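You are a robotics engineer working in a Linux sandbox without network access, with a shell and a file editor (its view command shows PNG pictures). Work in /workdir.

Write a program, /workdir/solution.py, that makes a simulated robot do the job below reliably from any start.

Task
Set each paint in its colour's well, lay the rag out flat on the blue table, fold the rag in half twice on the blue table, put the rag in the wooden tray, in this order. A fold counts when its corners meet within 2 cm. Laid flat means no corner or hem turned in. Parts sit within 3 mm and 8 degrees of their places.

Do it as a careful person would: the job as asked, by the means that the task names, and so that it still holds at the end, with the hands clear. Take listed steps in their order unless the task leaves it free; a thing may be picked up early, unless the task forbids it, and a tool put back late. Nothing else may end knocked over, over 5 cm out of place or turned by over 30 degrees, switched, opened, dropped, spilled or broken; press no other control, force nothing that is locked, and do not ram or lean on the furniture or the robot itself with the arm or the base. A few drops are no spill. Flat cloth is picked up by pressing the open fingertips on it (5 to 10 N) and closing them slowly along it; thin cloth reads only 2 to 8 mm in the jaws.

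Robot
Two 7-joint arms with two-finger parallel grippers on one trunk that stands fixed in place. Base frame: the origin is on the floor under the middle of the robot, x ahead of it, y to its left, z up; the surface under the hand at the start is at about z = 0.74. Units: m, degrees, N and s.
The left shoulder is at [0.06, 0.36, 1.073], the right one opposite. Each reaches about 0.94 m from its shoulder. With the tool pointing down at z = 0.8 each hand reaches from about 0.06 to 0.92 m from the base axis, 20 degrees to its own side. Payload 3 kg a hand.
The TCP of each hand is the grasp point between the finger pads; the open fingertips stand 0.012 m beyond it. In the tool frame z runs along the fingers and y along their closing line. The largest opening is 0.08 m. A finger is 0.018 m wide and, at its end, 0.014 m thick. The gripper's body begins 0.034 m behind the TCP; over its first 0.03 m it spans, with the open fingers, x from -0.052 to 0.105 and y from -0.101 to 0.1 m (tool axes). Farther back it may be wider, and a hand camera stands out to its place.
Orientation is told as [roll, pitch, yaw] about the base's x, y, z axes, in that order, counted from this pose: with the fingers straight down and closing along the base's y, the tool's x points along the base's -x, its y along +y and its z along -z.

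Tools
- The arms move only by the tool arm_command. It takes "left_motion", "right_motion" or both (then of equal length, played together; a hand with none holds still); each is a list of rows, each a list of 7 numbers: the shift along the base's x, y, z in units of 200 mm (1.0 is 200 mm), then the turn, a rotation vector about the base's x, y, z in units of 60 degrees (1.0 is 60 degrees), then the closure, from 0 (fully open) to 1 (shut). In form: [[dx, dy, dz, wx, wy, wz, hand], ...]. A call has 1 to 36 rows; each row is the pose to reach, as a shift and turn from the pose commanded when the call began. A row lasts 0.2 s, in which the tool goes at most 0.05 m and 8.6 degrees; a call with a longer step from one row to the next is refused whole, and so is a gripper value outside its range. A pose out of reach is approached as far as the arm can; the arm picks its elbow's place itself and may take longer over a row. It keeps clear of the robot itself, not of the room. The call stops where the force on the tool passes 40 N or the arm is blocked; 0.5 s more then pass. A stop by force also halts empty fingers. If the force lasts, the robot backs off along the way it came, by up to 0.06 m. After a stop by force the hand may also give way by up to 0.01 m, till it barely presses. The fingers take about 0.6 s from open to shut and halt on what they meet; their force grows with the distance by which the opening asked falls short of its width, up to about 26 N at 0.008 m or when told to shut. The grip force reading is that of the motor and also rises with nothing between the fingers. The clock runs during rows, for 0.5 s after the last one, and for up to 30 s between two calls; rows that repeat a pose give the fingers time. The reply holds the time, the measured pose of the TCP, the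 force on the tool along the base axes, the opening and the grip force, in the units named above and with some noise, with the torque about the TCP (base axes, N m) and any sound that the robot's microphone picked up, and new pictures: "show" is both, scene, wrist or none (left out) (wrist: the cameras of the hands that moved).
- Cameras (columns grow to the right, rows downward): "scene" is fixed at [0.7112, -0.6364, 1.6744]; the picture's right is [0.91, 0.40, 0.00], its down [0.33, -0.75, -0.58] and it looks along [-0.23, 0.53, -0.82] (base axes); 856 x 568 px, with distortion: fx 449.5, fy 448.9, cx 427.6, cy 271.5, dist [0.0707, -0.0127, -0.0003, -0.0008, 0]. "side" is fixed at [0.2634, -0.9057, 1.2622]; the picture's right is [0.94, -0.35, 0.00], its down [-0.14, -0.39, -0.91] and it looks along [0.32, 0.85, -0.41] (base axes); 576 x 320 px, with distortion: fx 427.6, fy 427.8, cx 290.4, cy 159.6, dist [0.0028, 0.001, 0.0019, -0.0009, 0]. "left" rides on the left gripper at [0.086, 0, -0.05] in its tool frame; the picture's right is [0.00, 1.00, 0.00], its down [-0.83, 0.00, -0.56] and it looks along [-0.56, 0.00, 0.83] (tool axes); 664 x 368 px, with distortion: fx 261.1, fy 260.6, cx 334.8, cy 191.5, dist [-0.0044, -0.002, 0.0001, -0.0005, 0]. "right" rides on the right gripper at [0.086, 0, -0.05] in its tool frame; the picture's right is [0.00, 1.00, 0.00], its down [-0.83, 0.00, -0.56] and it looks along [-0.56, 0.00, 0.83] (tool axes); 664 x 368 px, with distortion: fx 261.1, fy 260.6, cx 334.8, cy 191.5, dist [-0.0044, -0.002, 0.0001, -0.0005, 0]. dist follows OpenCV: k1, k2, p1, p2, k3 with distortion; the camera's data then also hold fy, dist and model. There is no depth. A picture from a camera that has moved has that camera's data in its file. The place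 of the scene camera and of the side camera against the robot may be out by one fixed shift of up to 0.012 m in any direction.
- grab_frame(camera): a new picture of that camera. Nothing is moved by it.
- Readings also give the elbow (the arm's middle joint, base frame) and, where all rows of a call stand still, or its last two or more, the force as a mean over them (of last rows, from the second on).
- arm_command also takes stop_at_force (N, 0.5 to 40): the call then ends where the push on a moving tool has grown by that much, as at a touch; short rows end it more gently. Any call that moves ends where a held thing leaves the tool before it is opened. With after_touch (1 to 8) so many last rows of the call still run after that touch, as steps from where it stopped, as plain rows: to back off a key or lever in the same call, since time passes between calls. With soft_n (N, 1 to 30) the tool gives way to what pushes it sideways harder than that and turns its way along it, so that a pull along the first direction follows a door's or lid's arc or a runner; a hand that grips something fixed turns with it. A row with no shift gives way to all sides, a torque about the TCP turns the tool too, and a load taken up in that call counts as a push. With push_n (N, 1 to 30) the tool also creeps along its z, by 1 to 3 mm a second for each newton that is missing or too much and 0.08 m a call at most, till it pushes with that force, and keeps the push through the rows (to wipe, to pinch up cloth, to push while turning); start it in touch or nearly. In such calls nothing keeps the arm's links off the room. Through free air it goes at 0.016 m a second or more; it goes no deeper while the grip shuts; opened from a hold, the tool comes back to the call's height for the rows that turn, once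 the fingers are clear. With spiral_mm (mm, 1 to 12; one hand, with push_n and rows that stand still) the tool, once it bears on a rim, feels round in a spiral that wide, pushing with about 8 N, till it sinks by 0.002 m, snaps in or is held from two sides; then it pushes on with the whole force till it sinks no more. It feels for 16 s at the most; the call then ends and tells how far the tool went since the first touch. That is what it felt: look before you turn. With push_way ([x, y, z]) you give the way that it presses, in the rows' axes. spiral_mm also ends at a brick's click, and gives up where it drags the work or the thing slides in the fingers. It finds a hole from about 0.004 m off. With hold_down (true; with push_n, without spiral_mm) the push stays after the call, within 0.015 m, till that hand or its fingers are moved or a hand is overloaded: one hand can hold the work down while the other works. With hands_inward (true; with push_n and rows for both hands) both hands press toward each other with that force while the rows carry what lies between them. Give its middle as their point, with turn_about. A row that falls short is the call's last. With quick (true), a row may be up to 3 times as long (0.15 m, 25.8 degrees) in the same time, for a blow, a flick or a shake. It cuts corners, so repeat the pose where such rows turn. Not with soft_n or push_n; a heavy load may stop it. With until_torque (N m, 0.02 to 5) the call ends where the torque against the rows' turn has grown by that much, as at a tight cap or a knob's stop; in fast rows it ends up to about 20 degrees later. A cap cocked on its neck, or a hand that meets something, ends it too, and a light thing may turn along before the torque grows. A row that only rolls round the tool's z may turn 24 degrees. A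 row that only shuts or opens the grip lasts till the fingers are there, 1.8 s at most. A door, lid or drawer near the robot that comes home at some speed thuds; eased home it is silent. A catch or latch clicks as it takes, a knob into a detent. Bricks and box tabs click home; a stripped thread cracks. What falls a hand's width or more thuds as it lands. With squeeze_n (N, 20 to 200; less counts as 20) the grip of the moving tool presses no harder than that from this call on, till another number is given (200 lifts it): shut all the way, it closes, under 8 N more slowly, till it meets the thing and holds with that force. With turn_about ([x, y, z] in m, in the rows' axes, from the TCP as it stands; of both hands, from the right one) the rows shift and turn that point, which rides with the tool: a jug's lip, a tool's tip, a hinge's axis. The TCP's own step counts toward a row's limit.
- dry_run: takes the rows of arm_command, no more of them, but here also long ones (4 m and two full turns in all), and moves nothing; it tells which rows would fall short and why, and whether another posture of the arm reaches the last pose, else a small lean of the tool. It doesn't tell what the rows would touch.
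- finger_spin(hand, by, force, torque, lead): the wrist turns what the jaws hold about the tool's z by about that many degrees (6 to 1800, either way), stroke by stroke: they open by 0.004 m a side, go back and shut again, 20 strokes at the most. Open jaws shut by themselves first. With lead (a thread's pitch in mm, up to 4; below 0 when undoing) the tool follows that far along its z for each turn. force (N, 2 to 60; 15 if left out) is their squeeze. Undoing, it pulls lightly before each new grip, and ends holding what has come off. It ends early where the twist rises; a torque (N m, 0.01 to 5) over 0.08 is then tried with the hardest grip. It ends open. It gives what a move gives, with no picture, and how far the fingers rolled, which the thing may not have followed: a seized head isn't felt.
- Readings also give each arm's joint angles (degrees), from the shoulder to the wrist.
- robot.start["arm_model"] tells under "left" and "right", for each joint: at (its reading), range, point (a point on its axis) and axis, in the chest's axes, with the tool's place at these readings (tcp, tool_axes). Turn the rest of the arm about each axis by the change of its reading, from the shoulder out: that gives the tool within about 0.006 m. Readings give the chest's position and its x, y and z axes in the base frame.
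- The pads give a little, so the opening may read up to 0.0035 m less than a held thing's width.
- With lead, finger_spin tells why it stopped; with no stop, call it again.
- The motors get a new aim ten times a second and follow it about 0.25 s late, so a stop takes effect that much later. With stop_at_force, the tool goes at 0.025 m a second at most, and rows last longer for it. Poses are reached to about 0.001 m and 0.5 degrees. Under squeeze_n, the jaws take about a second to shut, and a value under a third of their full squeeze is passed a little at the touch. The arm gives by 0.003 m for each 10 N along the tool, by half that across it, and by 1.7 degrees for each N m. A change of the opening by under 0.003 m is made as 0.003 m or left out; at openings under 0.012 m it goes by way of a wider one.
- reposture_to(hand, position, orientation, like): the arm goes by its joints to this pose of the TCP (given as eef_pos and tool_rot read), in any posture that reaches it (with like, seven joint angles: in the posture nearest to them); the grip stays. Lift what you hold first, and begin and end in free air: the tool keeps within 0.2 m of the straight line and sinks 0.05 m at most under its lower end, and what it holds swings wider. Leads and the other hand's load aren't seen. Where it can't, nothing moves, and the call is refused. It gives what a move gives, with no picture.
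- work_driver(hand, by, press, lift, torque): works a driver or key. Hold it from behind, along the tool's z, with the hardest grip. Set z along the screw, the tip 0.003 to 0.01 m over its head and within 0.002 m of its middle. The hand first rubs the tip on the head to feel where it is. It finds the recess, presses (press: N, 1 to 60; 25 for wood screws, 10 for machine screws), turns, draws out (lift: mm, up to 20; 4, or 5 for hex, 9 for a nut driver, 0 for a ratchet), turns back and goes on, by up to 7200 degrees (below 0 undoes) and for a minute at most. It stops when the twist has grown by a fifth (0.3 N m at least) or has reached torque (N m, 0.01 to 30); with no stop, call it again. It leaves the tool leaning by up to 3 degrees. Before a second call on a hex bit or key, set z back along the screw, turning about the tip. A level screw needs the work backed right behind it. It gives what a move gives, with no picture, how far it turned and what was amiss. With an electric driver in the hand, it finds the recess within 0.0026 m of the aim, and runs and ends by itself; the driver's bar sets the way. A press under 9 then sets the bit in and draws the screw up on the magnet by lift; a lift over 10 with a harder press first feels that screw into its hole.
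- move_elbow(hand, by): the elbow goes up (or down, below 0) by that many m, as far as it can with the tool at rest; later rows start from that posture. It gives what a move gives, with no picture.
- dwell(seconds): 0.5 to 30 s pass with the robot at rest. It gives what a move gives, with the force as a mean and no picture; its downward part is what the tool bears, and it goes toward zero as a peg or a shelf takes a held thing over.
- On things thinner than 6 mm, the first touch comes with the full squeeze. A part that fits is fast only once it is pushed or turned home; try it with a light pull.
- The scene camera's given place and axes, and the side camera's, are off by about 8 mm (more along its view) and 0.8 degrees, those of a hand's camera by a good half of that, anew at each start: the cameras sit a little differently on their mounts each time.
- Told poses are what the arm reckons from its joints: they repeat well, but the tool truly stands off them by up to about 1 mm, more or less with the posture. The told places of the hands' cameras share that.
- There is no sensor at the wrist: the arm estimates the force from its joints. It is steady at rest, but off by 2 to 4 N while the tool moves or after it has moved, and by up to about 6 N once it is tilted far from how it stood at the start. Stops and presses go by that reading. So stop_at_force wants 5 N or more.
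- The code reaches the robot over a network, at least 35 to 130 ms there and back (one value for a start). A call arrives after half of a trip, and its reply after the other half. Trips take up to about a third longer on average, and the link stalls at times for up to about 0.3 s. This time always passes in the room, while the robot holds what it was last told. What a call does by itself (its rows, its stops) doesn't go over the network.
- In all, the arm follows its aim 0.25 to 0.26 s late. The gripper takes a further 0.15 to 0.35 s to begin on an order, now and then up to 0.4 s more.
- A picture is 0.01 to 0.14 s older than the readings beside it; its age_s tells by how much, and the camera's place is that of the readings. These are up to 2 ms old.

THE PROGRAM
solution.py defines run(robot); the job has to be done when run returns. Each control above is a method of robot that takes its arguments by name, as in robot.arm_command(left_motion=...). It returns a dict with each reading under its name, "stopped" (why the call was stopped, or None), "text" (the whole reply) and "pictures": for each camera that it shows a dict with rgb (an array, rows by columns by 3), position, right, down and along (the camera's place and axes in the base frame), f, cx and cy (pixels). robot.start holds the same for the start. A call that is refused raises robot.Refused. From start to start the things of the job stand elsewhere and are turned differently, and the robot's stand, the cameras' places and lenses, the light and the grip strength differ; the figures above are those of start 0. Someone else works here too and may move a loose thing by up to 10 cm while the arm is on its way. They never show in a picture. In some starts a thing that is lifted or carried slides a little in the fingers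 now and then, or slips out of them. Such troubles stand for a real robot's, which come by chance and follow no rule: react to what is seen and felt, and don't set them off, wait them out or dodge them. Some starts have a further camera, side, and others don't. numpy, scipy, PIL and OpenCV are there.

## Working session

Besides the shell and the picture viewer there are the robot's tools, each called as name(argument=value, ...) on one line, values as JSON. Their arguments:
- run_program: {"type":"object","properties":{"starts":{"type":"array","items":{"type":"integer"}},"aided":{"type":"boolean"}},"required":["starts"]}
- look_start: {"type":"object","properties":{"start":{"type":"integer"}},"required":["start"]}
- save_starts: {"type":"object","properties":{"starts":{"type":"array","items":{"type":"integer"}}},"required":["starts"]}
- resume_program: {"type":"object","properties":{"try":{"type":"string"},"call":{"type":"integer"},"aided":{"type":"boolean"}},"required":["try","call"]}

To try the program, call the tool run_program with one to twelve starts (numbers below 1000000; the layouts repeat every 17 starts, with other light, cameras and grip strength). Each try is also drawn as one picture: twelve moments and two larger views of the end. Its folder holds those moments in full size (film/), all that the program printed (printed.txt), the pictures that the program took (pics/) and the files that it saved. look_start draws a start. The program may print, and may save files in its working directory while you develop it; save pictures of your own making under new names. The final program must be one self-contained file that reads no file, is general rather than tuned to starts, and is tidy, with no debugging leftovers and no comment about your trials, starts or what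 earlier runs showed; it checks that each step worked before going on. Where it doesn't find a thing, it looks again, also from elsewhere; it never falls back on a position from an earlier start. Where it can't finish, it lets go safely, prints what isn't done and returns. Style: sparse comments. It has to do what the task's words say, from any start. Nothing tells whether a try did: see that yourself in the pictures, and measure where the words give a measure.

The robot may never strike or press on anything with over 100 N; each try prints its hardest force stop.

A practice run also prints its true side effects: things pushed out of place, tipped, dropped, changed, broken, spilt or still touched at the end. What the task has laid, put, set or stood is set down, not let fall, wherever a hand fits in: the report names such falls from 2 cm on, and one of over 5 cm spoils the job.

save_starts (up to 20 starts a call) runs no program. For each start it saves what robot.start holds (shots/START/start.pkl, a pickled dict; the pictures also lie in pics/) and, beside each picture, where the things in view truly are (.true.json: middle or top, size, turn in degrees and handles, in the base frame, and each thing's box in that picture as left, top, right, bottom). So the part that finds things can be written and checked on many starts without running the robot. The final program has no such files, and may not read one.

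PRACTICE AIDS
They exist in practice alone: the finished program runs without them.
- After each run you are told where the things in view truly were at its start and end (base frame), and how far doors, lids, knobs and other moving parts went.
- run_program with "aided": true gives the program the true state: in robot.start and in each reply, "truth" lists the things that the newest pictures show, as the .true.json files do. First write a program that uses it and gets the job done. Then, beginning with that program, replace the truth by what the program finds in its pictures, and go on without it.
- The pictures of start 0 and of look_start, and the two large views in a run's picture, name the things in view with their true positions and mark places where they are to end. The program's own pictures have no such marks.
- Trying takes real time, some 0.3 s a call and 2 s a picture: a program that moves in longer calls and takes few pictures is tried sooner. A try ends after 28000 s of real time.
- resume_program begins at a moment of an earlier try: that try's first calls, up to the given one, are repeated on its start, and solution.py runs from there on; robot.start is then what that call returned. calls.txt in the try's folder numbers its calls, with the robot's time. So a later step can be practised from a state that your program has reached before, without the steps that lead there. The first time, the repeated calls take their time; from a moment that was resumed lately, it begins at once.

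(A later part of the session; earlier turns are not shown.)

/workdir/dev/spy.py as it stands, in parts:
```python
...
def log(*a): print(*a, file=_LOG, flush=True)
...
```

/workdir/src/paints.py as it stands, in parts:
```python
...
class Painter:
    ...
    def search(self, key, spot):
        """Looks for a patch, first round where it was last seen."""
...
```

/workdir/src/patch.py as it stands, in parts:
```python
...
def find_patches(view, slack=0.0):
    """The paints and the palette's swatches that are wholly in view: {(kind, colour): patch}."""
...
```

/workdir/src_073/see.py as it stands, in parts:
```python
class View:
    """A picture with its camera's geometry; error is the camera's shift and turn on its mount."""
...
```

```bash
cd /workdir && cat dev/pl.py; grep -E '^(calib|pan|grip|over|touch|seat|check|DROP|TRUE|TROUBLE|N )|STOP' runs/074_start250/log.txt | cut -c1-170 | head -150
```

```text
import sys,re
L=open(sys.argv[1]+'/log.txt').read().split('\n'); a,b=float(sys.argv[2]),float(sys.argv[3]); t=0; o=[]
for l in L:
    m=re.match(r'#(\d+) t=([\d.]+) \(\d+s\) (.*)',l)
    if m: t=float(m[2])
    if not a<=t<=b or 'pic left' in l: continue
    l=re.sub(r'np.float64|array','',l); l=re.sub(r'(\d\.\d{4})\d+',r'\1',l)
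    if m: o.append(f'#{m[1]} {t:.0f} {m[3]}')
    elif l.startswith('    l '): o[-1]+=re.sub(r' q=.*| F=\[.*?\]','',l[5:]).replace(', ',',')
    elif 'STOP' in l: o[-1]+=' STOP '+('LEFT' if 'left the' in l else '40N' if '40 N' in l else 'touch')
    else: o.append(l[:170])
print('\n'.join(x for x in o if not re.search(r'0\.(8[1-9]|9)\d*\] \[',x) or not x.startswith('#')))
calib [ 0.0017  0.0052  0.0028 -0.0023 -0.0028 -0.0012] 0.00043326183191160286
pan red [0.5377 0.4595 0.7588] [0.4562 1.8966] -172.2308168881059 0.0002080027619082837
TRUE [0.538, 0.459, 0.751] 0
grip red 90 0 0.062 0 -191.1694974480711
DROP red 0.24
pan red [0.5918 0.5009 0.761 ] [18.7299 -0.1489] -176.6289054356021 0.00017983524565419768
TRUE [0.589, 0.501, 0.754] 19
grip red 180 0 0.046 0 -176.6289054356021
    STOP stopped in row 4 (left hand): the held thing left the tool; the commanded pose is now the measured one
pan red [0.5953 0.4476 0.7628] [9.4866 0.1889] -175.84364454807104 0.00022703088510513033
TRUE [0.594, 0.447, 0.756] 9
grip red 90 0 0.062 0 -191.1762121702044
pan red [0.6848 0.5862 0.7596] [-0.0309  0.7909] 169.40170607323574 0.00017339038941036202
TRUE [0.685, 0.585, 0.752] 0
pan yellow [0.5326 0.5523 0.7583] [0.3474 1.2902] -177.21377646415047 0.0001864825848371524
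TRUE [0.533, 0.552, 0.751] 0
grip yellow 90 0 0.062 0 -191.2583009931904
DROP yellow 0.67
pan yellow [0.6313 0.5656 0.7605] [-10.0998   0.2718] 172.25800569385612 0.00021272346146119283
TRUE [0.633, 0.565, 0.753] 11
grip yellow 90 0 0.062 0 -191.2417315437046
over [0.0192 0.0604]
over [0.0035]
over [0.0002]
touch [-0.0003  0.0006 -0.0014]
pan green [0.535  0.5062 0.7591] [-0.0626  0.9397] 178.14714179427244 0.00014780360683516134
TRUE [0.535, 0.505, 0.751] 0
grip green 90 0 0.062 0 -191.25569606414163
DROP green 0.12
pan green [0.5658 0.4948 0.7643] [-15.3905  -1.025 ] 176.9417379232978 0.0001906253757396139
TRUE [0.568, 0.494, 0.757] 15
grip green 90 0 0.062 0 -191.25491608406054
over [0.0005 0.0001]
    STOP stopped in row 1 (left hand): the force on the tool changed by as much as was asked; the commanded pose now lies on the row's line, as far along as the tool got
touch [-0.0002 -0.0002  0.0043]
seat [0.0005 0.0005 0.0001]
pan blue [0.5302 0.5989 0.7586] [-0.4834 -0.0756] -171.92577932023843 0.00018609042181100364
TRUE [0.53, 0.598, 0.751] 0
grip blue 90 0 0.062 0 168.9382390863575
DROP blue 0.27
pan blue [0.5858 0.619  0.7615] [-12.76    10.5105] 45.264306037721234 0.0002502779681727223
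TRUE [0.584, 0.619, 0.755] 17
grip blue 0 0 0.046 0 45.264306037721234
    STOP stopped in row 1 (left hand): the force on the tool changed by as much as was asked; the commanded pose now lies on the row's line, as far along as the tool got
pan blue [0.539  0.7308 0.7543] [ 0.0714 -0.6337] 45.27841597804984 0.00011613523000614477
TRUE [0.539, 0.731, 0.747] 0
grip blue -90 0 0.062 0 -11.272476652625173
over [0.015  0.0155]
over [0.0013 0.0007]
    STOP stopped in row 1 (left hand): the force on the tool changed by as much as was asked; the commanded pose now lies on the row's line, as far along as the tool got
touch [-0.0004 -0.0004  0.0053]
seat [ 0.0002 -0.0001  0.0052]
seat [-0.0011 -0.0032  0.    ]
pan purple [0.5276 0.6453 0.7585] [-0.1462  0.9818] 178.05459919063136 0.00016549463829852645
TRUE [0.528, 0.645, 0.751] 0
grip purple 90 0 0.062 0 168.1750459098214
DROP purple 0.07
pan purple [0.5395 0.6464 0.7584] [-0.0083 -0.9884] 176.30674325868804 0.00016409514154276254
TRUE [0.54, 0.646, 0.751] 0
grip purple 90 0 0.062 0 -192.55549847396637
over [0.0004 0.0012]
    STOP stopped in row 1 (left hand): the force on the tool changed by as much as was asked; the commanded pose now lies on the row's line, as far along as the tool got
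touch [-0.0001 -0.0009  0.0032]
seat [ 0.0003 -0.0006  0.003 ]
seat [ 0.0002 -0.0014  0.0028]
check red [0.6 2.2 0.5] [ 0.2 -1.2] 0.0002
check yellow [-57.5  99.9  -3.8] [-0.  -1.6] 0.0007
check green [ 0.1 -1.  -0.3] [-0.3 -0.4] 0.0003
check blue [ 0.  -0.4 -0.2] [-0.2 -0.1] 0.0003
check purple [-0.3  0.9  0.1] [-0.   0.2] 0.0003
pan yellow [0.6211 0.6472 0.7546] [0.284  0.5135] 166.4998047503719 0.00023059979624406353
TRUE [0.621, 0.646, 0.747] 0
grip yellow 90 0 0.062 0 167.2362334996467
over [0.0026]
touch [-0.0005  0.     -0.0015]
check red [ -3.2 -13.8   0.3] [ 0.3 -0.4] 0.0002
check yellow [-61.9  77.1  -4.7] [-0.3 -0.6] 0.0002
check green [ -3.8 -17.   -0.7] [-0.4 -0.5] 0.0002
check blue [ -3.9 -16.3  -0.4] [ 0.1 -0.9] 0.0002
check purple [ -4.2 -15.   -0. ] [-0.6  0. ] 0.0001
pan red [0.6879 0.5852 0.7596] [0.4913 0.7247] 167.71197276102401 0.00019850983159937178
TRUE [0.688, 0.584, 0.752] 0
pan yellow [0.6209 0.6396 0.7541] [0.4854 0.1018] 167.1899093565672 0.00022721892322014032
TRUE [0.621, 0.639, 0.747] 0
pan green [0.6593 0.4592 0.7597] [-0.2367  0.5572] 167.04628705082908 0.00017669915786653102
TRUE [0.659, 0.458, 0.752] 0
pan blue [0.6685 0.5007 0.7591] [-0.3646 -1.4257] 167.6019024414661 0.00013942512270061214
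TRUE [0.669, 0.5, 0.752] 0
pan purple [0.6775 0.5428 0.7599] [0.0311 0.7029] 166.79148491478415 0.00017625176285377303
TRUE [0.678, 0.542, 0.752] 0
check red [ -3.4 -13.5   0.1] [-0.3  0.3] 0.0002
check green [ -3.9 -16.5  -0.7] [-0.4 -0.2] 0.0002
check blue [ -4.  -16.   -0.4] [ 0.  -0.3] 0.0002
check purple [ -4.3 -14.6  -0.2] [-0.8  0.3] 0.0001
check yellow [-61.9  76.4  -3.7] [-1.1  0.3] 0.0002
pan red [0.688  0.5849 0.7597] [-0.1954  1.1376] 167.91513510515574 0.00041311168103364546
TRUE [0.688, 0.584, 0.752] 0
grip red 90 0 0.062 0 -192.88473815361158
over [0.0605]
over []
    STOP stopped in row 1 (left hand): the force on the tool changed by as much as was asked; the commanded pose now lies on the row's line, as far along as the tool got
pan red [0.6878 0.5845 0.7598] [-0.9571  1.4627] 168.20838899377566 0.0002751558472505343
TRUE [0.688, 0.583, 0.752] 0
grip red 90 0 0.062 0 -192.8713629540044
over [0.0605]
over []
    STOP stopped in row 1 (left hand): the force on the tool changed by as much as was asked; the commanded pose now lies on the row's line, as far along as the tool got
pan red [0.6875 0.5841 0.7592] [0.0165 0.7356] 166.88192091853472 0.00028173948029021025
TRUE [0.688, 0.583, 0.752] 0
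grip red 90 0 0.062 0 -192.89099698429135
over [0.0607]
over []
    STOP stopped in row 1 (left hand): the force on the tool changed by as much as was asked; the commanded pose now lies on the row's line, as far along as the tool got
pan red [0.6877 0.5839 0.7595] [-0.475  1.133] 167.3802716071877 0.00021057412851823863
TRUE [0.688, 0.583, 0.752] 0
grip red 90 0 0.062 0 -192.91192268168427
over [0.0605]
over []
pan yellow [0.621  0.6395 0.7546] [0.175  0.5084] 167.01721385080043 0.00023424408355448813
TRUE [0.621, 0.639, 0.747] 0
grip yellow 90 0 0.062 0 -193.125947169722
over [0.0264 0.0532]
over [0.0035]
over [0.0002]
touch [-0.     -0.0002 -0.0013]
pan green [0.6591 0.4589 0.7594] [0.3138 0.3423] 167.0950494634149 0.00033996515055194517
TRUE [0.659, 0.458, 0.752] 0
pan blue [0.6685 0.5003 0.7591] [-1.0204  0.8133] 167.5397271577206 0.0001848186779504782
TRUE [0.669, 0.499, 0.752] 0
pan purple [0.6777 0.5426 0.7593] [-0.5283  0.7257] 166.63929746745825 0.0001962803635442487
TRUE [0.678, 0.542, 0.752] 0
check red [ -3.2 -14.3   0.3] [0.4 0.1] 0.0002
check yellow [-59.7  81.4  -2.7] [ 5.8 -6.2] 0.0034
check green [ -3.6 -16.9  -0.4] [0.1 0.3] 0.0002
check blue [ -3.7 -16.2   0.1] [0.  0.5] 0.0002
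check purple [ -4.  -15.    0.1] [-0.2 -0.3] 0.0002
pan red [0.6881 0.5841 0.7595] [-0.3833  0.9696] 167.15203676487317 0.00018171920970104117
TRUE [0.688, 0.583, 0.752] 0
grip red 90 0 0.062 0 -192.9722142829425
    STOP stopped in row 2 (left hand): the held thing left the tool; the commanded pose is now the measured one
pan red [0.6878 0.5841 0.7595] [-0.2832  1.361 ] 167.7826878244526 0.00032692594814865593
TRUE [0.688, 0.583, 0.752] 0
pan yellow [0.6218 0.644  0.7548] [0.3472 0.3926] 167.17199387776185 0.0002671213813901312
TRUE [0.622, 0.643, 0.747] 0
grip yellow 90 0 0.062 0 167.11582904074106
over [0.0029]
touch [ 0.0004 -0.0006 -0.001 ]
pan green [0.6593 0.4589 0.7596] [-0.113   0.5945] 166.97152752901405 0.00014889781165372095
TRUE [0.659, 0.458, 0.752] 0
pan blue [0.6687 0.5007 0.7599] [ 0.068  -0.1263] 167.3350109180859 0.00018916928000685211
```

```bash
cd /workdir && grep -E '^(calib|pan|grip|over|touch|seat|check|DROP|TRUE|TROUBLE|N )|STOP' runs/074_start256/log.txt | cut -c1-170 | head -150
```

```text
calib [ 0.0007 -0.0067 -0.0068 -0.0054  0.003   0.005 ] 0.0002950437881146134
pan red [0.4366 0.4033 0.7589] [-0.6887  0.2872] -153.93607036080442 0.0002519149702211196
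TRUE [0.437, 0.404, 0.751] 0
grip red 90 0 0.062 0 -167.67934976088623
DROP red 0.73
pan red [0.5084 0.4431 0.7548] [-0.5655 -0.1126] -160.17642241444483 0.00018969908400634638
TRUE [0.509, 0.443, 0.747] 0
grip red 90 0 0.062 0 -167.72936106428523
    STOP stopped in row 1 (left hand): the force on the tool changed by as much as was asked; the commanded pose now lies on the row's line, as far along as the tool got
over [0.0003 0.0002]
    STOP stopped in row 1 (left hand): the force on the tool changed by as much as was asked; the commanded pose now lies on the row's line, as far along as the tool got
touch [0.0001 0.0006 0.0053]
seat [0.0003 0.0002 0.0009]
pan yellow [0.4037 0.4901 0.7593] [1.0335 1.5701] -159.07749826101596 0.0001449976555079873
TRUE [0.404, 0.49, 0.751] 0
grip yellow 90 0 0.062 0 -167.8669832140381
DROP yellow 0.99
pan yellow [0.5372 0.5192 0.7642] [-10.6371   3.1215] -166.06592710230532 0.0002367401015123105
TRUE [0.539, 0.52, 0.757] 11
grip yellow 90 0 0.062 0 -167.8418154351902
over [0.0001]
    STOP stopped in row 1 (left hand): the force on the tool changed by as much as was asked; the commanded pose now lies on the row's line, as far along as the tool got
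touch [ 0.0001 -0.0001  0.0025]
pan green [0.4205 0.4466 0.7591] [0.2847 0.2968] -164.06058634706517 0.00016319637073676293
TRUE [0.421, 0.447, 0.751] 0
grip green 90 0 0.062 0 -167.91077231747323
DROP green 0.99
pan green [0.5793 0.3691 0.7654] [-0.21    0.8399] -166.7023725562073 0.00015352541566497591
TRUE [0.58, 0.37, 0.757] 0
grip green 90 0 0.062 0 -167.8694072761066
over [0.0003 0.0003]
    STOP stopped in row 1 (left hand): the force on the tool changed by as much as was asked; the commanded pose now lies on the row's line, as far along as the tool got
touch [0.0006 0.0005 0.0022]
pan blue [0.3869 0.5334 0.7587] [0.3004 0.2557] -154.06703164043915 0.00012633937082006863
TRUE [0.387, 0.534, 0.751] 0
grip blue 90 0 0.062 0 -167.87009481762334
DROP blue 0.49
pan blue [0.4794 0.4757 0.7546] [0.4386 1.1645] -168.93691474177513 0.0001670213625265927
TRUE [0.48, 0.476, 0.747] 0
grip blue 90 0 0.062 0 -167.85468431797193
over []
    STOP stopped in row 1 (left hand): the force on the tool changed by as much as was asked; the commanded pose now lies on the row's line, as far along as the tool got
pan blue [0.4803 0.4771 0.7554] [-0.1342  1.73  ] -168.99059184545467 0.00030093648859708295
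TRUE [0.481, 0.478, 0.747] 0
grip blue 90 0 0.062 0 -167.84459419325975
over []
pan blue [0.4819 0.4767 0.7551] [0.0677 1.4417] -169.0759965036861 0.0002604184000128833
TRUE [0.482, 0.477, 0.747] 0
grip blue 90 0 0.062 0 -167.84850624160686
over []
pan purple [0.3968 0.5902 0.7588] [0.0756 1.1041] -175.30532092766967 0.00023873403898542618
TRUE [0.397, 0.591, 0.751] 0
grip purple 90 0 0.062 0 -167.8731423585101
DROP purple 0.19
pan purple [0.4622 0.5531 0.7615] [19.9517  0.9024] -169.50236521983373 0.00021498871577974168
TRUE [0.46, 0.554, 0.755] 20
grip purple 180 0 0.046 0 -169.50236521983373
pan purple [0.486  0.6211 0.7546] [-0.1892  1.0145] -169.55915301191297 0.0001678266582846766
TRUE [0.486, 0.622, 0.747] 0
grip purple 90 0 0.062 0 -167.856455084866
over [0.0006 0.0007]
    STOP stopped in row 1 (left hand): the force on the tool changed by as much as was asked; the commanded pose now lies on the row's line, as far along as the tool got
touch [-0.0003  0.0004  0.0007]
check red [ 0.3 -0.5  1.2] [-0.3 -0.5] 0.0002
check yellow [-0.3 -0.   1.3] [-0.   0.3] 0.0002
check green [0.  0.  1.1] [-0.2  0.8] 0.0003
check blue [-112.8   78.1   -3.7] [-0.3  0.1] 0.0002
check purple [-0.4  0.2  1.3] [ 0.  -0.4] 0.0002
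pan blue [0.4837 0.478  0.7554] [-0.5186  0.3308] -169.5614350872379 0.0002340156988289039
TRUE [0.484, 0.479, 0.747] 0
grip blue 90 0 0.062 0 -167.8322646207604
over []
    STOP stopped in row 1 (left hand): the force on the tool changed by as much as was asked; the commanded pose now lies on the row's line, as far along as the tool got
pan blue [0.4842 0.4773 0.7553] [-0.4719  0.6096] -169.77133532537619 0.00024749970891104454
TRUE [0.484, 0.478, 0.747] 0
grip blue 90 0 0.062 0 -167.86432294721277
over []
    STOP stopped in row 1 (left hand): the force on the tool changed by as much as was asked; the commanded pose now lies on the row's line, as far along as the tool got
pan blue [0.4852 0.478  0.7548] [-0.4515  0.8963] -169.71322288752685 0.00021087140813901126
TRUE [0.486, 0.479, 0.747] 0
grip blue 90 0 0.062 0 -167.88723886362163
over []
    STOP stopped in row 1 (left hand): the force on the tool changed by as much as was asked; the commanded pose now lies on the row's line, as far along as the tool got
pan blue [0.4868 0.4782 0.7557] [0.0211 2.114 ] -170.16454762616254 0.00025818517942154205
TRUE [0.488, 0.479, 0.747] 0
grip blue 90 0 0.062 0 -167.85623332996855
over []
    STOP stopped in row 1 (left hand): the force on the tool changed by as much as was asked; the commanded pose now lies on the row's line, as far along as the tool got
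check red [ 0.3 -0.6  1.5] [-0.5 -1. ] 0.0001
check yellow [-0.1 -0.6  1.7] [0.1 0.1] 0.0001
check green [0.1 0.1 1.4] [-0.1  0.8] 0.0002
check blue [-108.5   78.1   -3.5] [-0.6 -0.1] 0.0002
check purple [-0.2  0.1  1.4] [0.3 0.5] 0.0002
pan blue [0.4878 0.4782 0.7554] [-0.0653  1.793 ] -170.34149750980814 0.0002980734310996674
TRUE [0.488, 0.479, 0.747] 0
grip blue 90 0 0.062 0 -167.8830100272212
over []
    STOP stopped in row 1 (left hand): the force on the tool changed by as much as was asked; the commanded pose now lies on the row's line, as far along as the tool got
pan blue [0.4896 0.4775 0.7555] [-0.033   0.8333] -170.3552994226383 0.00015650698040973888
TRUE [0.49, 0.478, 0.747] 0
grip blue 90 0 0.062 0 -167.81555538173978
over []
    STOP stopped in row 1 (left hand): the force on the tool changed by as much as was asked; the commanded pose now lies on the row's line, as far along as the tool got
pan blue [0.4915 0.4776 0.7551] [-0.6158  0.8981] -170.519445078298 0.00031867671366669177
TRUE [0.492, 0.478, 0.747] 0
grip blue 90 0 0.062 0 -167.88944039597357
over []
    STOP stopped in row 1 (left hand): the force on the tool changed by as much as was asked; the commanded pose now lies on the row's line, as far along as the tool got
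pan blue [0.4925 0.4787 0.7554] [0.2056 2.001 ] -170.74254989821225 0.00033866671785099214
TRUE [0.493, 0.479, 0.747] 0
grip blue 90 0 0.062 0 -167.89237869448928
over []
    STOP stopped in row 1 (left hand): the force on the tool changed by as much as was asked; the commanded pose now lies on the row's line, as far along as the tool got
check red [ 0.2 -0.7  1.6] [-0.2 -0. ] 0.0003
check yellow [-0.4 -0.2  1.5] [-0.4 -0.6] 0.0003
check green [-0.1  0.2  1.6] [0.  0.2] 0.0003
check blue [-102.9   78.4   -3.8] [ 0.1 -0.8] 0.0003
check purple [-0.6  0.2  1.5] [0.  0.6] 0.0003
pan blue [0.4935 0.478  0.755 ] [-0.431   1.0504] -171.05516806092243 0.0001721491996496913
TRUE [0.494, 0.479, 0.747] 0
grip blue 90 0 0.062 0 -167.87613260175698
over []
    STOP stopped in row 1 (left hand): the force on the tool changed by as much as was asked; the commanded pose now lies on the row's line, as far along as the tool got
pan blue [0.4947 0.4787 0.7552] [-0.1588  0.908 ] -170.9503805381884 0.00025183009517004473
TRUE [0.495, 0.479, 0.747] 0
grip blue 90 0 0.062 0 -167.8991733921682
over []
    STOP stopped in row 1 (left hand): the force on the tool changed by as much as was asked; the commanded pose now lies on the row's line, as far along as the tool got
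pan blue [0.4957 0.4793 0.7546] [0.345  1.5259] -171.1075888645827 0.0002355987791757781
TRUE [0.496, 0.48, 0.747] 0
grip blue 90 0 0.062 0 -167.8830802158272
over []
    STOP stopped in row 1 (left hand): the force on the tool changed by as much as was asked; the commanded pose now lies on the row's line, as far along as the tool got
pan blue [0.4973 0.4787 0.7552] [0.0382 1.7854] -171.01174795002984 0.0002043282311534005
TRUE [0.498, 0.479, 0.747] 0
grip blue 90 0 0.062 0 -167.9117613604954
over []
    STOP stopped in row 1 (left hand): the force on the tool changed by as much as was asked; the commanded pose now lies on the row's line, as far along as the tool got
check red [ 0.4 -0.6  1.5] [-0.2 -0.4] 0.0002
check yellow [-0.1 -0.4  1.7] [-0.1 -0.1] 0.0002
check green [0.  0.2 1.7] [-0.9  0.2] 0.0003
check blue [-98.   78.8  -3.6] [ 0.1 -0.1] 0.0002
check purple [-0.4  0.1  1.2] [-1.1 -1. ] 0.0002
pan blue [0.4985 0.479  0.7554] [0.254  1.6483] -171.62610459144776 0.0002693093272533018
TRUE [0.499, 0.48, 0.747] 0
grip blue 90 0 0.062 0 -167.87203936483283
over []
pan blue [0.4999 0.4793 0.7552] [-0.1413  0.783 ] -171.65975727133883 0.00015153002044500163
TRUE [0.5, 0.48, 0.747] 0
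grip blue 90 0 0.062 0 -167.83717878541975
```

```bash
cd /workdir && grep -n -B3 '^over' runs/074_start250/log.txt | grep -E 'pic|over' | head -12; grep -n -B3 '^over' runs/074_start256/log.txt | grep -E 'pic|over' | head -12; ls runs/074_start250/pics | head -5; ls runs/074_start250/pics | wc -l
```

```text
175-#90 pic left
176:over [0.0192 0.0604]
179-#92 pic left
180:over [0.0035]
183-#94 pic left
184:over [0.0002]
251-#128 pic left
252:over [0.0005 0.0001]
351-#176 pic left
352:over [0.015  0.0155]
355-#178 pic left
356:over [0.0013 0.0007]
73-#38 pic left
74:over [0.0003 0.0002]
139-#69 pic left
140:over [0.0001]
202-#99 pic left
203:over [0.0003 0.0003]
265-#129 pic left
266:over []
300-#146 pic left
301:over []
334-#163 pic left
335:over []
000_left.json
000_left.png
000_right.json
000_right.png
000_scene.json
318
```

```bash
cd /workdir && ls runs/074_start250/pics | grep png | sed -n 1,40p | tr '\n' ' '; grep 'pic left' runs/074_start250/log.txt | head -40 | tr '\n' ' '
```

```text
000_left.png 000_right.png 000_scene.png 000_side.png 003_left.png 006_left.png 008_left.png 011_left.png 013_left.png 016_left.png 018_left.png 021_left.png 023_left.png 035_left.png 038_left.png 040_left.png 043_left.png 055_left.png 057_left.png 060_left.png 072_left.png 075_left.png 077_left.png 080_left.png 082_left.png 085_left.png 097_left.png 099_left.png 101_left.png 110_left.png 112_left.png 114_left.png 120_left.png 122_left.png 125_left.png 127_left.png 138_left.png 141_left.png 143_left.png 145_left.png #3 pic left #5 pic left #7 pic left #9 pic left #11 pic left #13 pic left #15 pic left #17 pic left #19 pic left #29 pic left #31 pic left #33 pic left #35 pic left #45 pic left #47 pic left #49 pic left #59 pic left #61 pic left #63 pic left #65 pic left #67 pic left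 #69 pic left #79 pic left #81 pic left #83 pic left #90 pic left #92 pic left #94 pic left #99 pic left #101 pic left #103 pic left #105 pic left #115 pic left #117 pic left #119 pic left #121 pic left #128 pic left #134 pic left #136 pic left #138 pic left 
```

```bash
cd /workdir && cat > dev/pic.py <<'E'
import sys,glob,re,cv2,numpy as np
run=sys.argv[1]; calls=[int(a) for a in sys.argv[2:]]
L=[(int(m[1]),m[2]) for m in re.finditer(r'#(\d+) pic (\w+)',open(run+'/log.txt').read())]
F=[f for f in sorted(glob.glob(run+'/pics/*.png')) if '/000_' not in f]
M={n:f for (n,c),f in zip(L,F)}
ims=[cv2.imread(M[c]) for c in calls]
for c,im in zip(calls,ims): cv2.putText(im,str(c),(5,20),0,0.7,(0,0,255),2); print(c,M[c])
if len(ims)%2: ims.append(ims[0]*0)
cv2.imwrite('/workdir/dev/a.png',np.vstack([np.hstack(ims[i:i+2]) for i in range(0,len(ims),2)]))
E
python dev/pic.py runs/074_start250 90 92 94 176 && cp dev/a.png dev/b.png && python dev/pic.py runs/074_start256 38 69 129 146
```

```text
90 runs/074_start250/pics/110_left.png
92 runs/074_start250/pics/112_left.png
94 runs/074_start250/pics/114_left.png
176 runs/074_start250/pics/206_left.png
38 runs/074_start256/pics/046_left.png
69 runs/074_start256/pics/084_left.png
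129 runs/074_start256/pics/154_left.png
146 runs/074_start256/pics/174_left.png
```

View /workdir/dev/b.png

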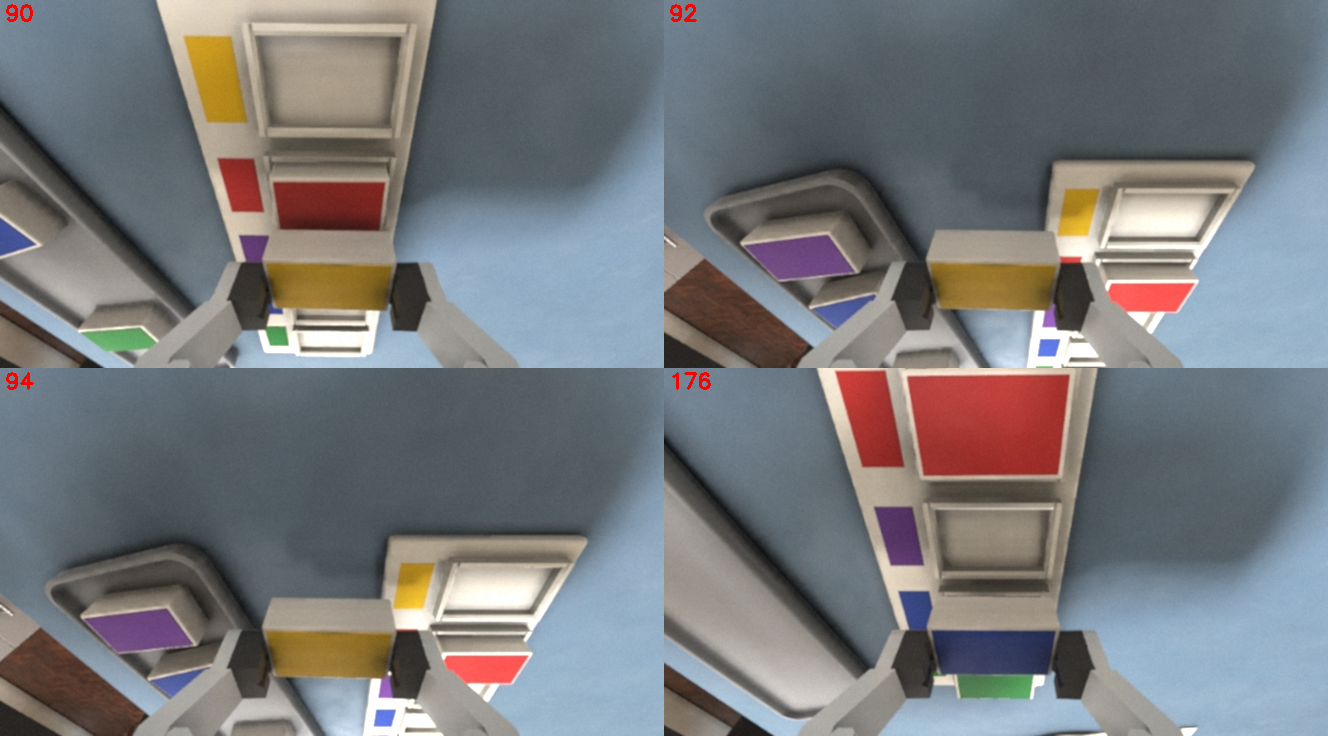

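View /workdir/dev/a.png

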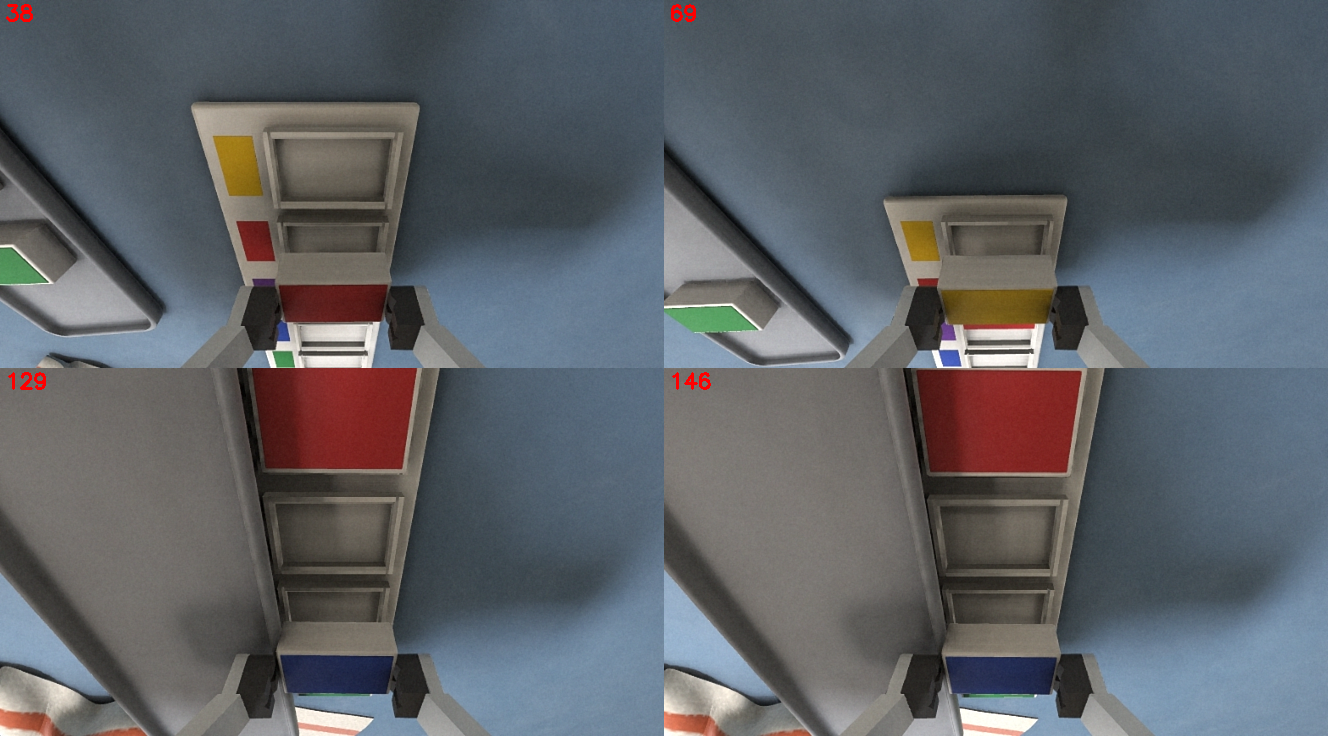

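```bash
cd /workdir && cat > dev/rp.py <<'E'
import sys,glob,re,cv2,json,numpy as np
src=''.join(open(f'/workdir/src/{n}.py').read() for n in 'core see table patch paints'.split()); log=print; exec(src)
np.set_printoptions(precision=4, suppress=True, linewidth=200)
def load(run):
    T=open(run+'/log.txt').read()
    L=[(int(m[1]),m[2]) for m in re.finditer(r'#(\d+) pic (\w+)',T)]
    F=[f for f in sorted(glob.glob(run+'/pics/*.png')) if '/000_' not in f]
    err=np.array(re.search(r'calib \[(.*?)\]',T)[1].split(),float)
    def get(c):
        f={n:f for (n,c),f in zip(L,F)}[c]; d=json.load(open(f[:-4]+'.json')); d['rgb']=cv2.imread(f)[...,::-1]; return View(d,err)
    return get,[n for n,c in L]
if __name__=='__main__':
    get,_=load(sys.argv[1])
    for c in map(int,sys.argv[2:]):
        print(c)
        for k,p in find_patches(get(c),0.05).items(): print('  ',k,p.middle,round(p.angle),round(p.length,4),round(p.width,4),round(p.fullness,3))
E
python dev/rp.py runs/074_start250 79 81 83 90 92; python dev/pic.py runs/074_start250 79 81 83 90
```

```text
79
   ('swatch', 'red') [0.6472 0.5933] 77 0.027 0.0145 1.007
   ('pan', 'red') [0.6849 0.5857] 169 0.0407 0.0248 1.002
   ('pan', 'yellow') [0.6315 0.5652] 173 0.0386 0.0249 1.002
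   ('swatch', 'yellow') [0.6556 0.6349] 79 0.0275 0.0143 1.006
   ('swatch', 'green') [0.622  0.4672] 79 0.0269 0.014 1.006
   ('swatch', 'blue') [0.6304 0.5091] 79 0.0262 0.0135 1.005
81
   ('pan', 'red') [0.685  0.5863] 170 0.0406 0.0244 1.001
   ('swatch', 'red') [0.6476 0.5946] 77 0.0248 0.0145 1.005
   ('swatch', 'yellow') [0.6557 0.6353] 79 0.0272 0.0143 1.003
   ('pan', 'yellow') [0.6321 0.5657] 176 0.0403 0.0246 0.999
   ('swatch', 'green') [0.6223 0.4674] 79 0.0273 0.0142 1.004
   ('pan', 'blue') [0.5313 0.5982] -172 0.0395 0.0238 1.002
   ('swatch', 'blue') [0.6307 0.5094] 79 0.0266 0.0137 1.005
   ('pan', 'purple') [0.5289 0.6441] 179 0.0396 0.0239 1.002
83
   ('swatch', 'red') [0.6469 0.5929] 79 0.028 0.0151 1.003
   ('pan', 'red') [0.685  0.5849] 169 0.0416 0.0254 1.001
   ('pan', 'yellow') [0.632  0.5631] 157 0.042 0.0255 1.001
   ('swatch', 'green') [0.6221 0.4668] 79 0.0264 0.0139 1.008
   ('swatch', 'blue') [0.6304 0.5089] 79 0.0262 0.0138 1.004
90
   ('swatch', 'red') [0.6471 0.5934] 79 0.0279 0.0149 1.004
   ('pan', 'red') [0.6845 0.5859] 168 0.0413 0.0244 1.0
   ('swatch', 'yellow') [0.6554 0.6352] 79 0.0278 0.0149 1.002
   ('swatch', 'green') [0.6222 0.4678] 78 0.0257 0.0137 1.015
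   ('pan', 'green') [0.5362 0.5072] -178 0.0389 0.0237 1.013
92
   ('pan', 'red') [0.6869 0.5848] 158 0.0389 0.0234 1.002
   ('swatch', 'yellow') [0.6551 0.6359] 79 0.0281 0.015 1.002
   ('swatch', 'blue') [0.6302 0.5096] 79 0.0257 0.0136 1.01
   ('pan', 'purple') [0.5285 0.6454] 178 0.0397 0.0239 1.003
79 runs/074_start250/pics/097_left.png
81 runs/074_start250/pics/099_left.png
83 runs/074_start250/pics/101_left.png
90 runs/074_start250/pics/110_left.png
```

View /workdir/dev/a.png

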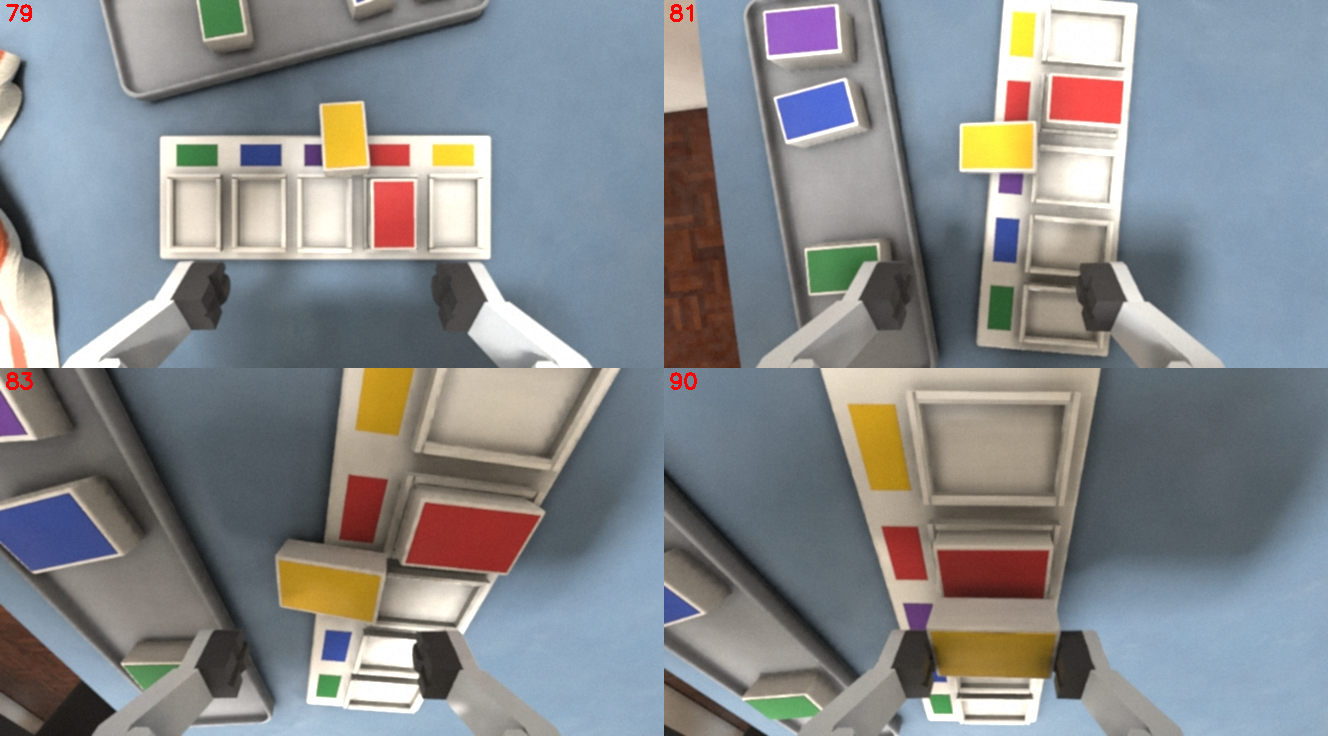

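```bash
cd /workdir && python dev/rp.py runs/074_start250 5 7 9 11 | grep -v "'pan'"; python dev/pic.py runs/074_start250 5 7 9 11
```

```text
5
   ('swatch', 'red') [0.6471 0.5928] 79 0.0269 0.0142 1.01
   ('swatch', 'yellow') [0.6555 0.6347] 79 0.0271 0.0143 1.011
   ('swatch', 'green') [0.622  0.4665] 79 0.0259 0.0131 1.01
   ('swatch', 'blue') [0.6304 0.5085] 79 0.0256 0.0129 1.011
   ('swatch', 'purple') [0.6387 0.5506] 79 0.0258 0.0132 1.011
7
   ('swatch', 'red') [0.6472 0.5926] 79 0.0274 0.0146 1.003
   ('swatch', 'yellow') [0.6556 0.6346] 79 0.0273 0.0144 1.004
   ('swatch', 'green') [0.6223 0.467 ] 79 0.0269 0.014 1.006
   ('swatch', 'blue') [0.6306 0.5088] 79 0.0264 0.0136 1.004
   ('swatch', 'purple') [0.6389 0.5508] 79 0.0266 0.0138 1.003
9
   ('swatch', 'red') [0.6472 0.5931] 79 0.0269 0.0143 1.011
   ('swatch', 'blue') [0.6305 0.5092] 79 0.0263 0.0132 1.009
   ('swatch', 'purple') [0.6389 0.5511] 78 0.0264 0.0132 1.01
11
   ('swatch', 'red') [0.6469 0.5931] 78 0.0264 0.0138 1.012
   ('swatch', 'yellow') [0.5438 0.5546] 88 0.0247 0.0143 0.981
   ('swatch', 'green') [0.6219 0.4669] 79 0.0263 0.0138 1.013
   ('swatch', 'blue') [0.6303 0.5091] 79 0.026 0.0131 1.009
   ('swatch', 'purple') [0.6386 0.5511] 79 0.0262 0.0134 1.01
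5 runs/074_start250/pics/006_left.png
7 runs/074_start250/pics/008_left.png
9 runs/074_start250/pics/011_left.png
11 runs/074_start250/pics/013_left.png
```

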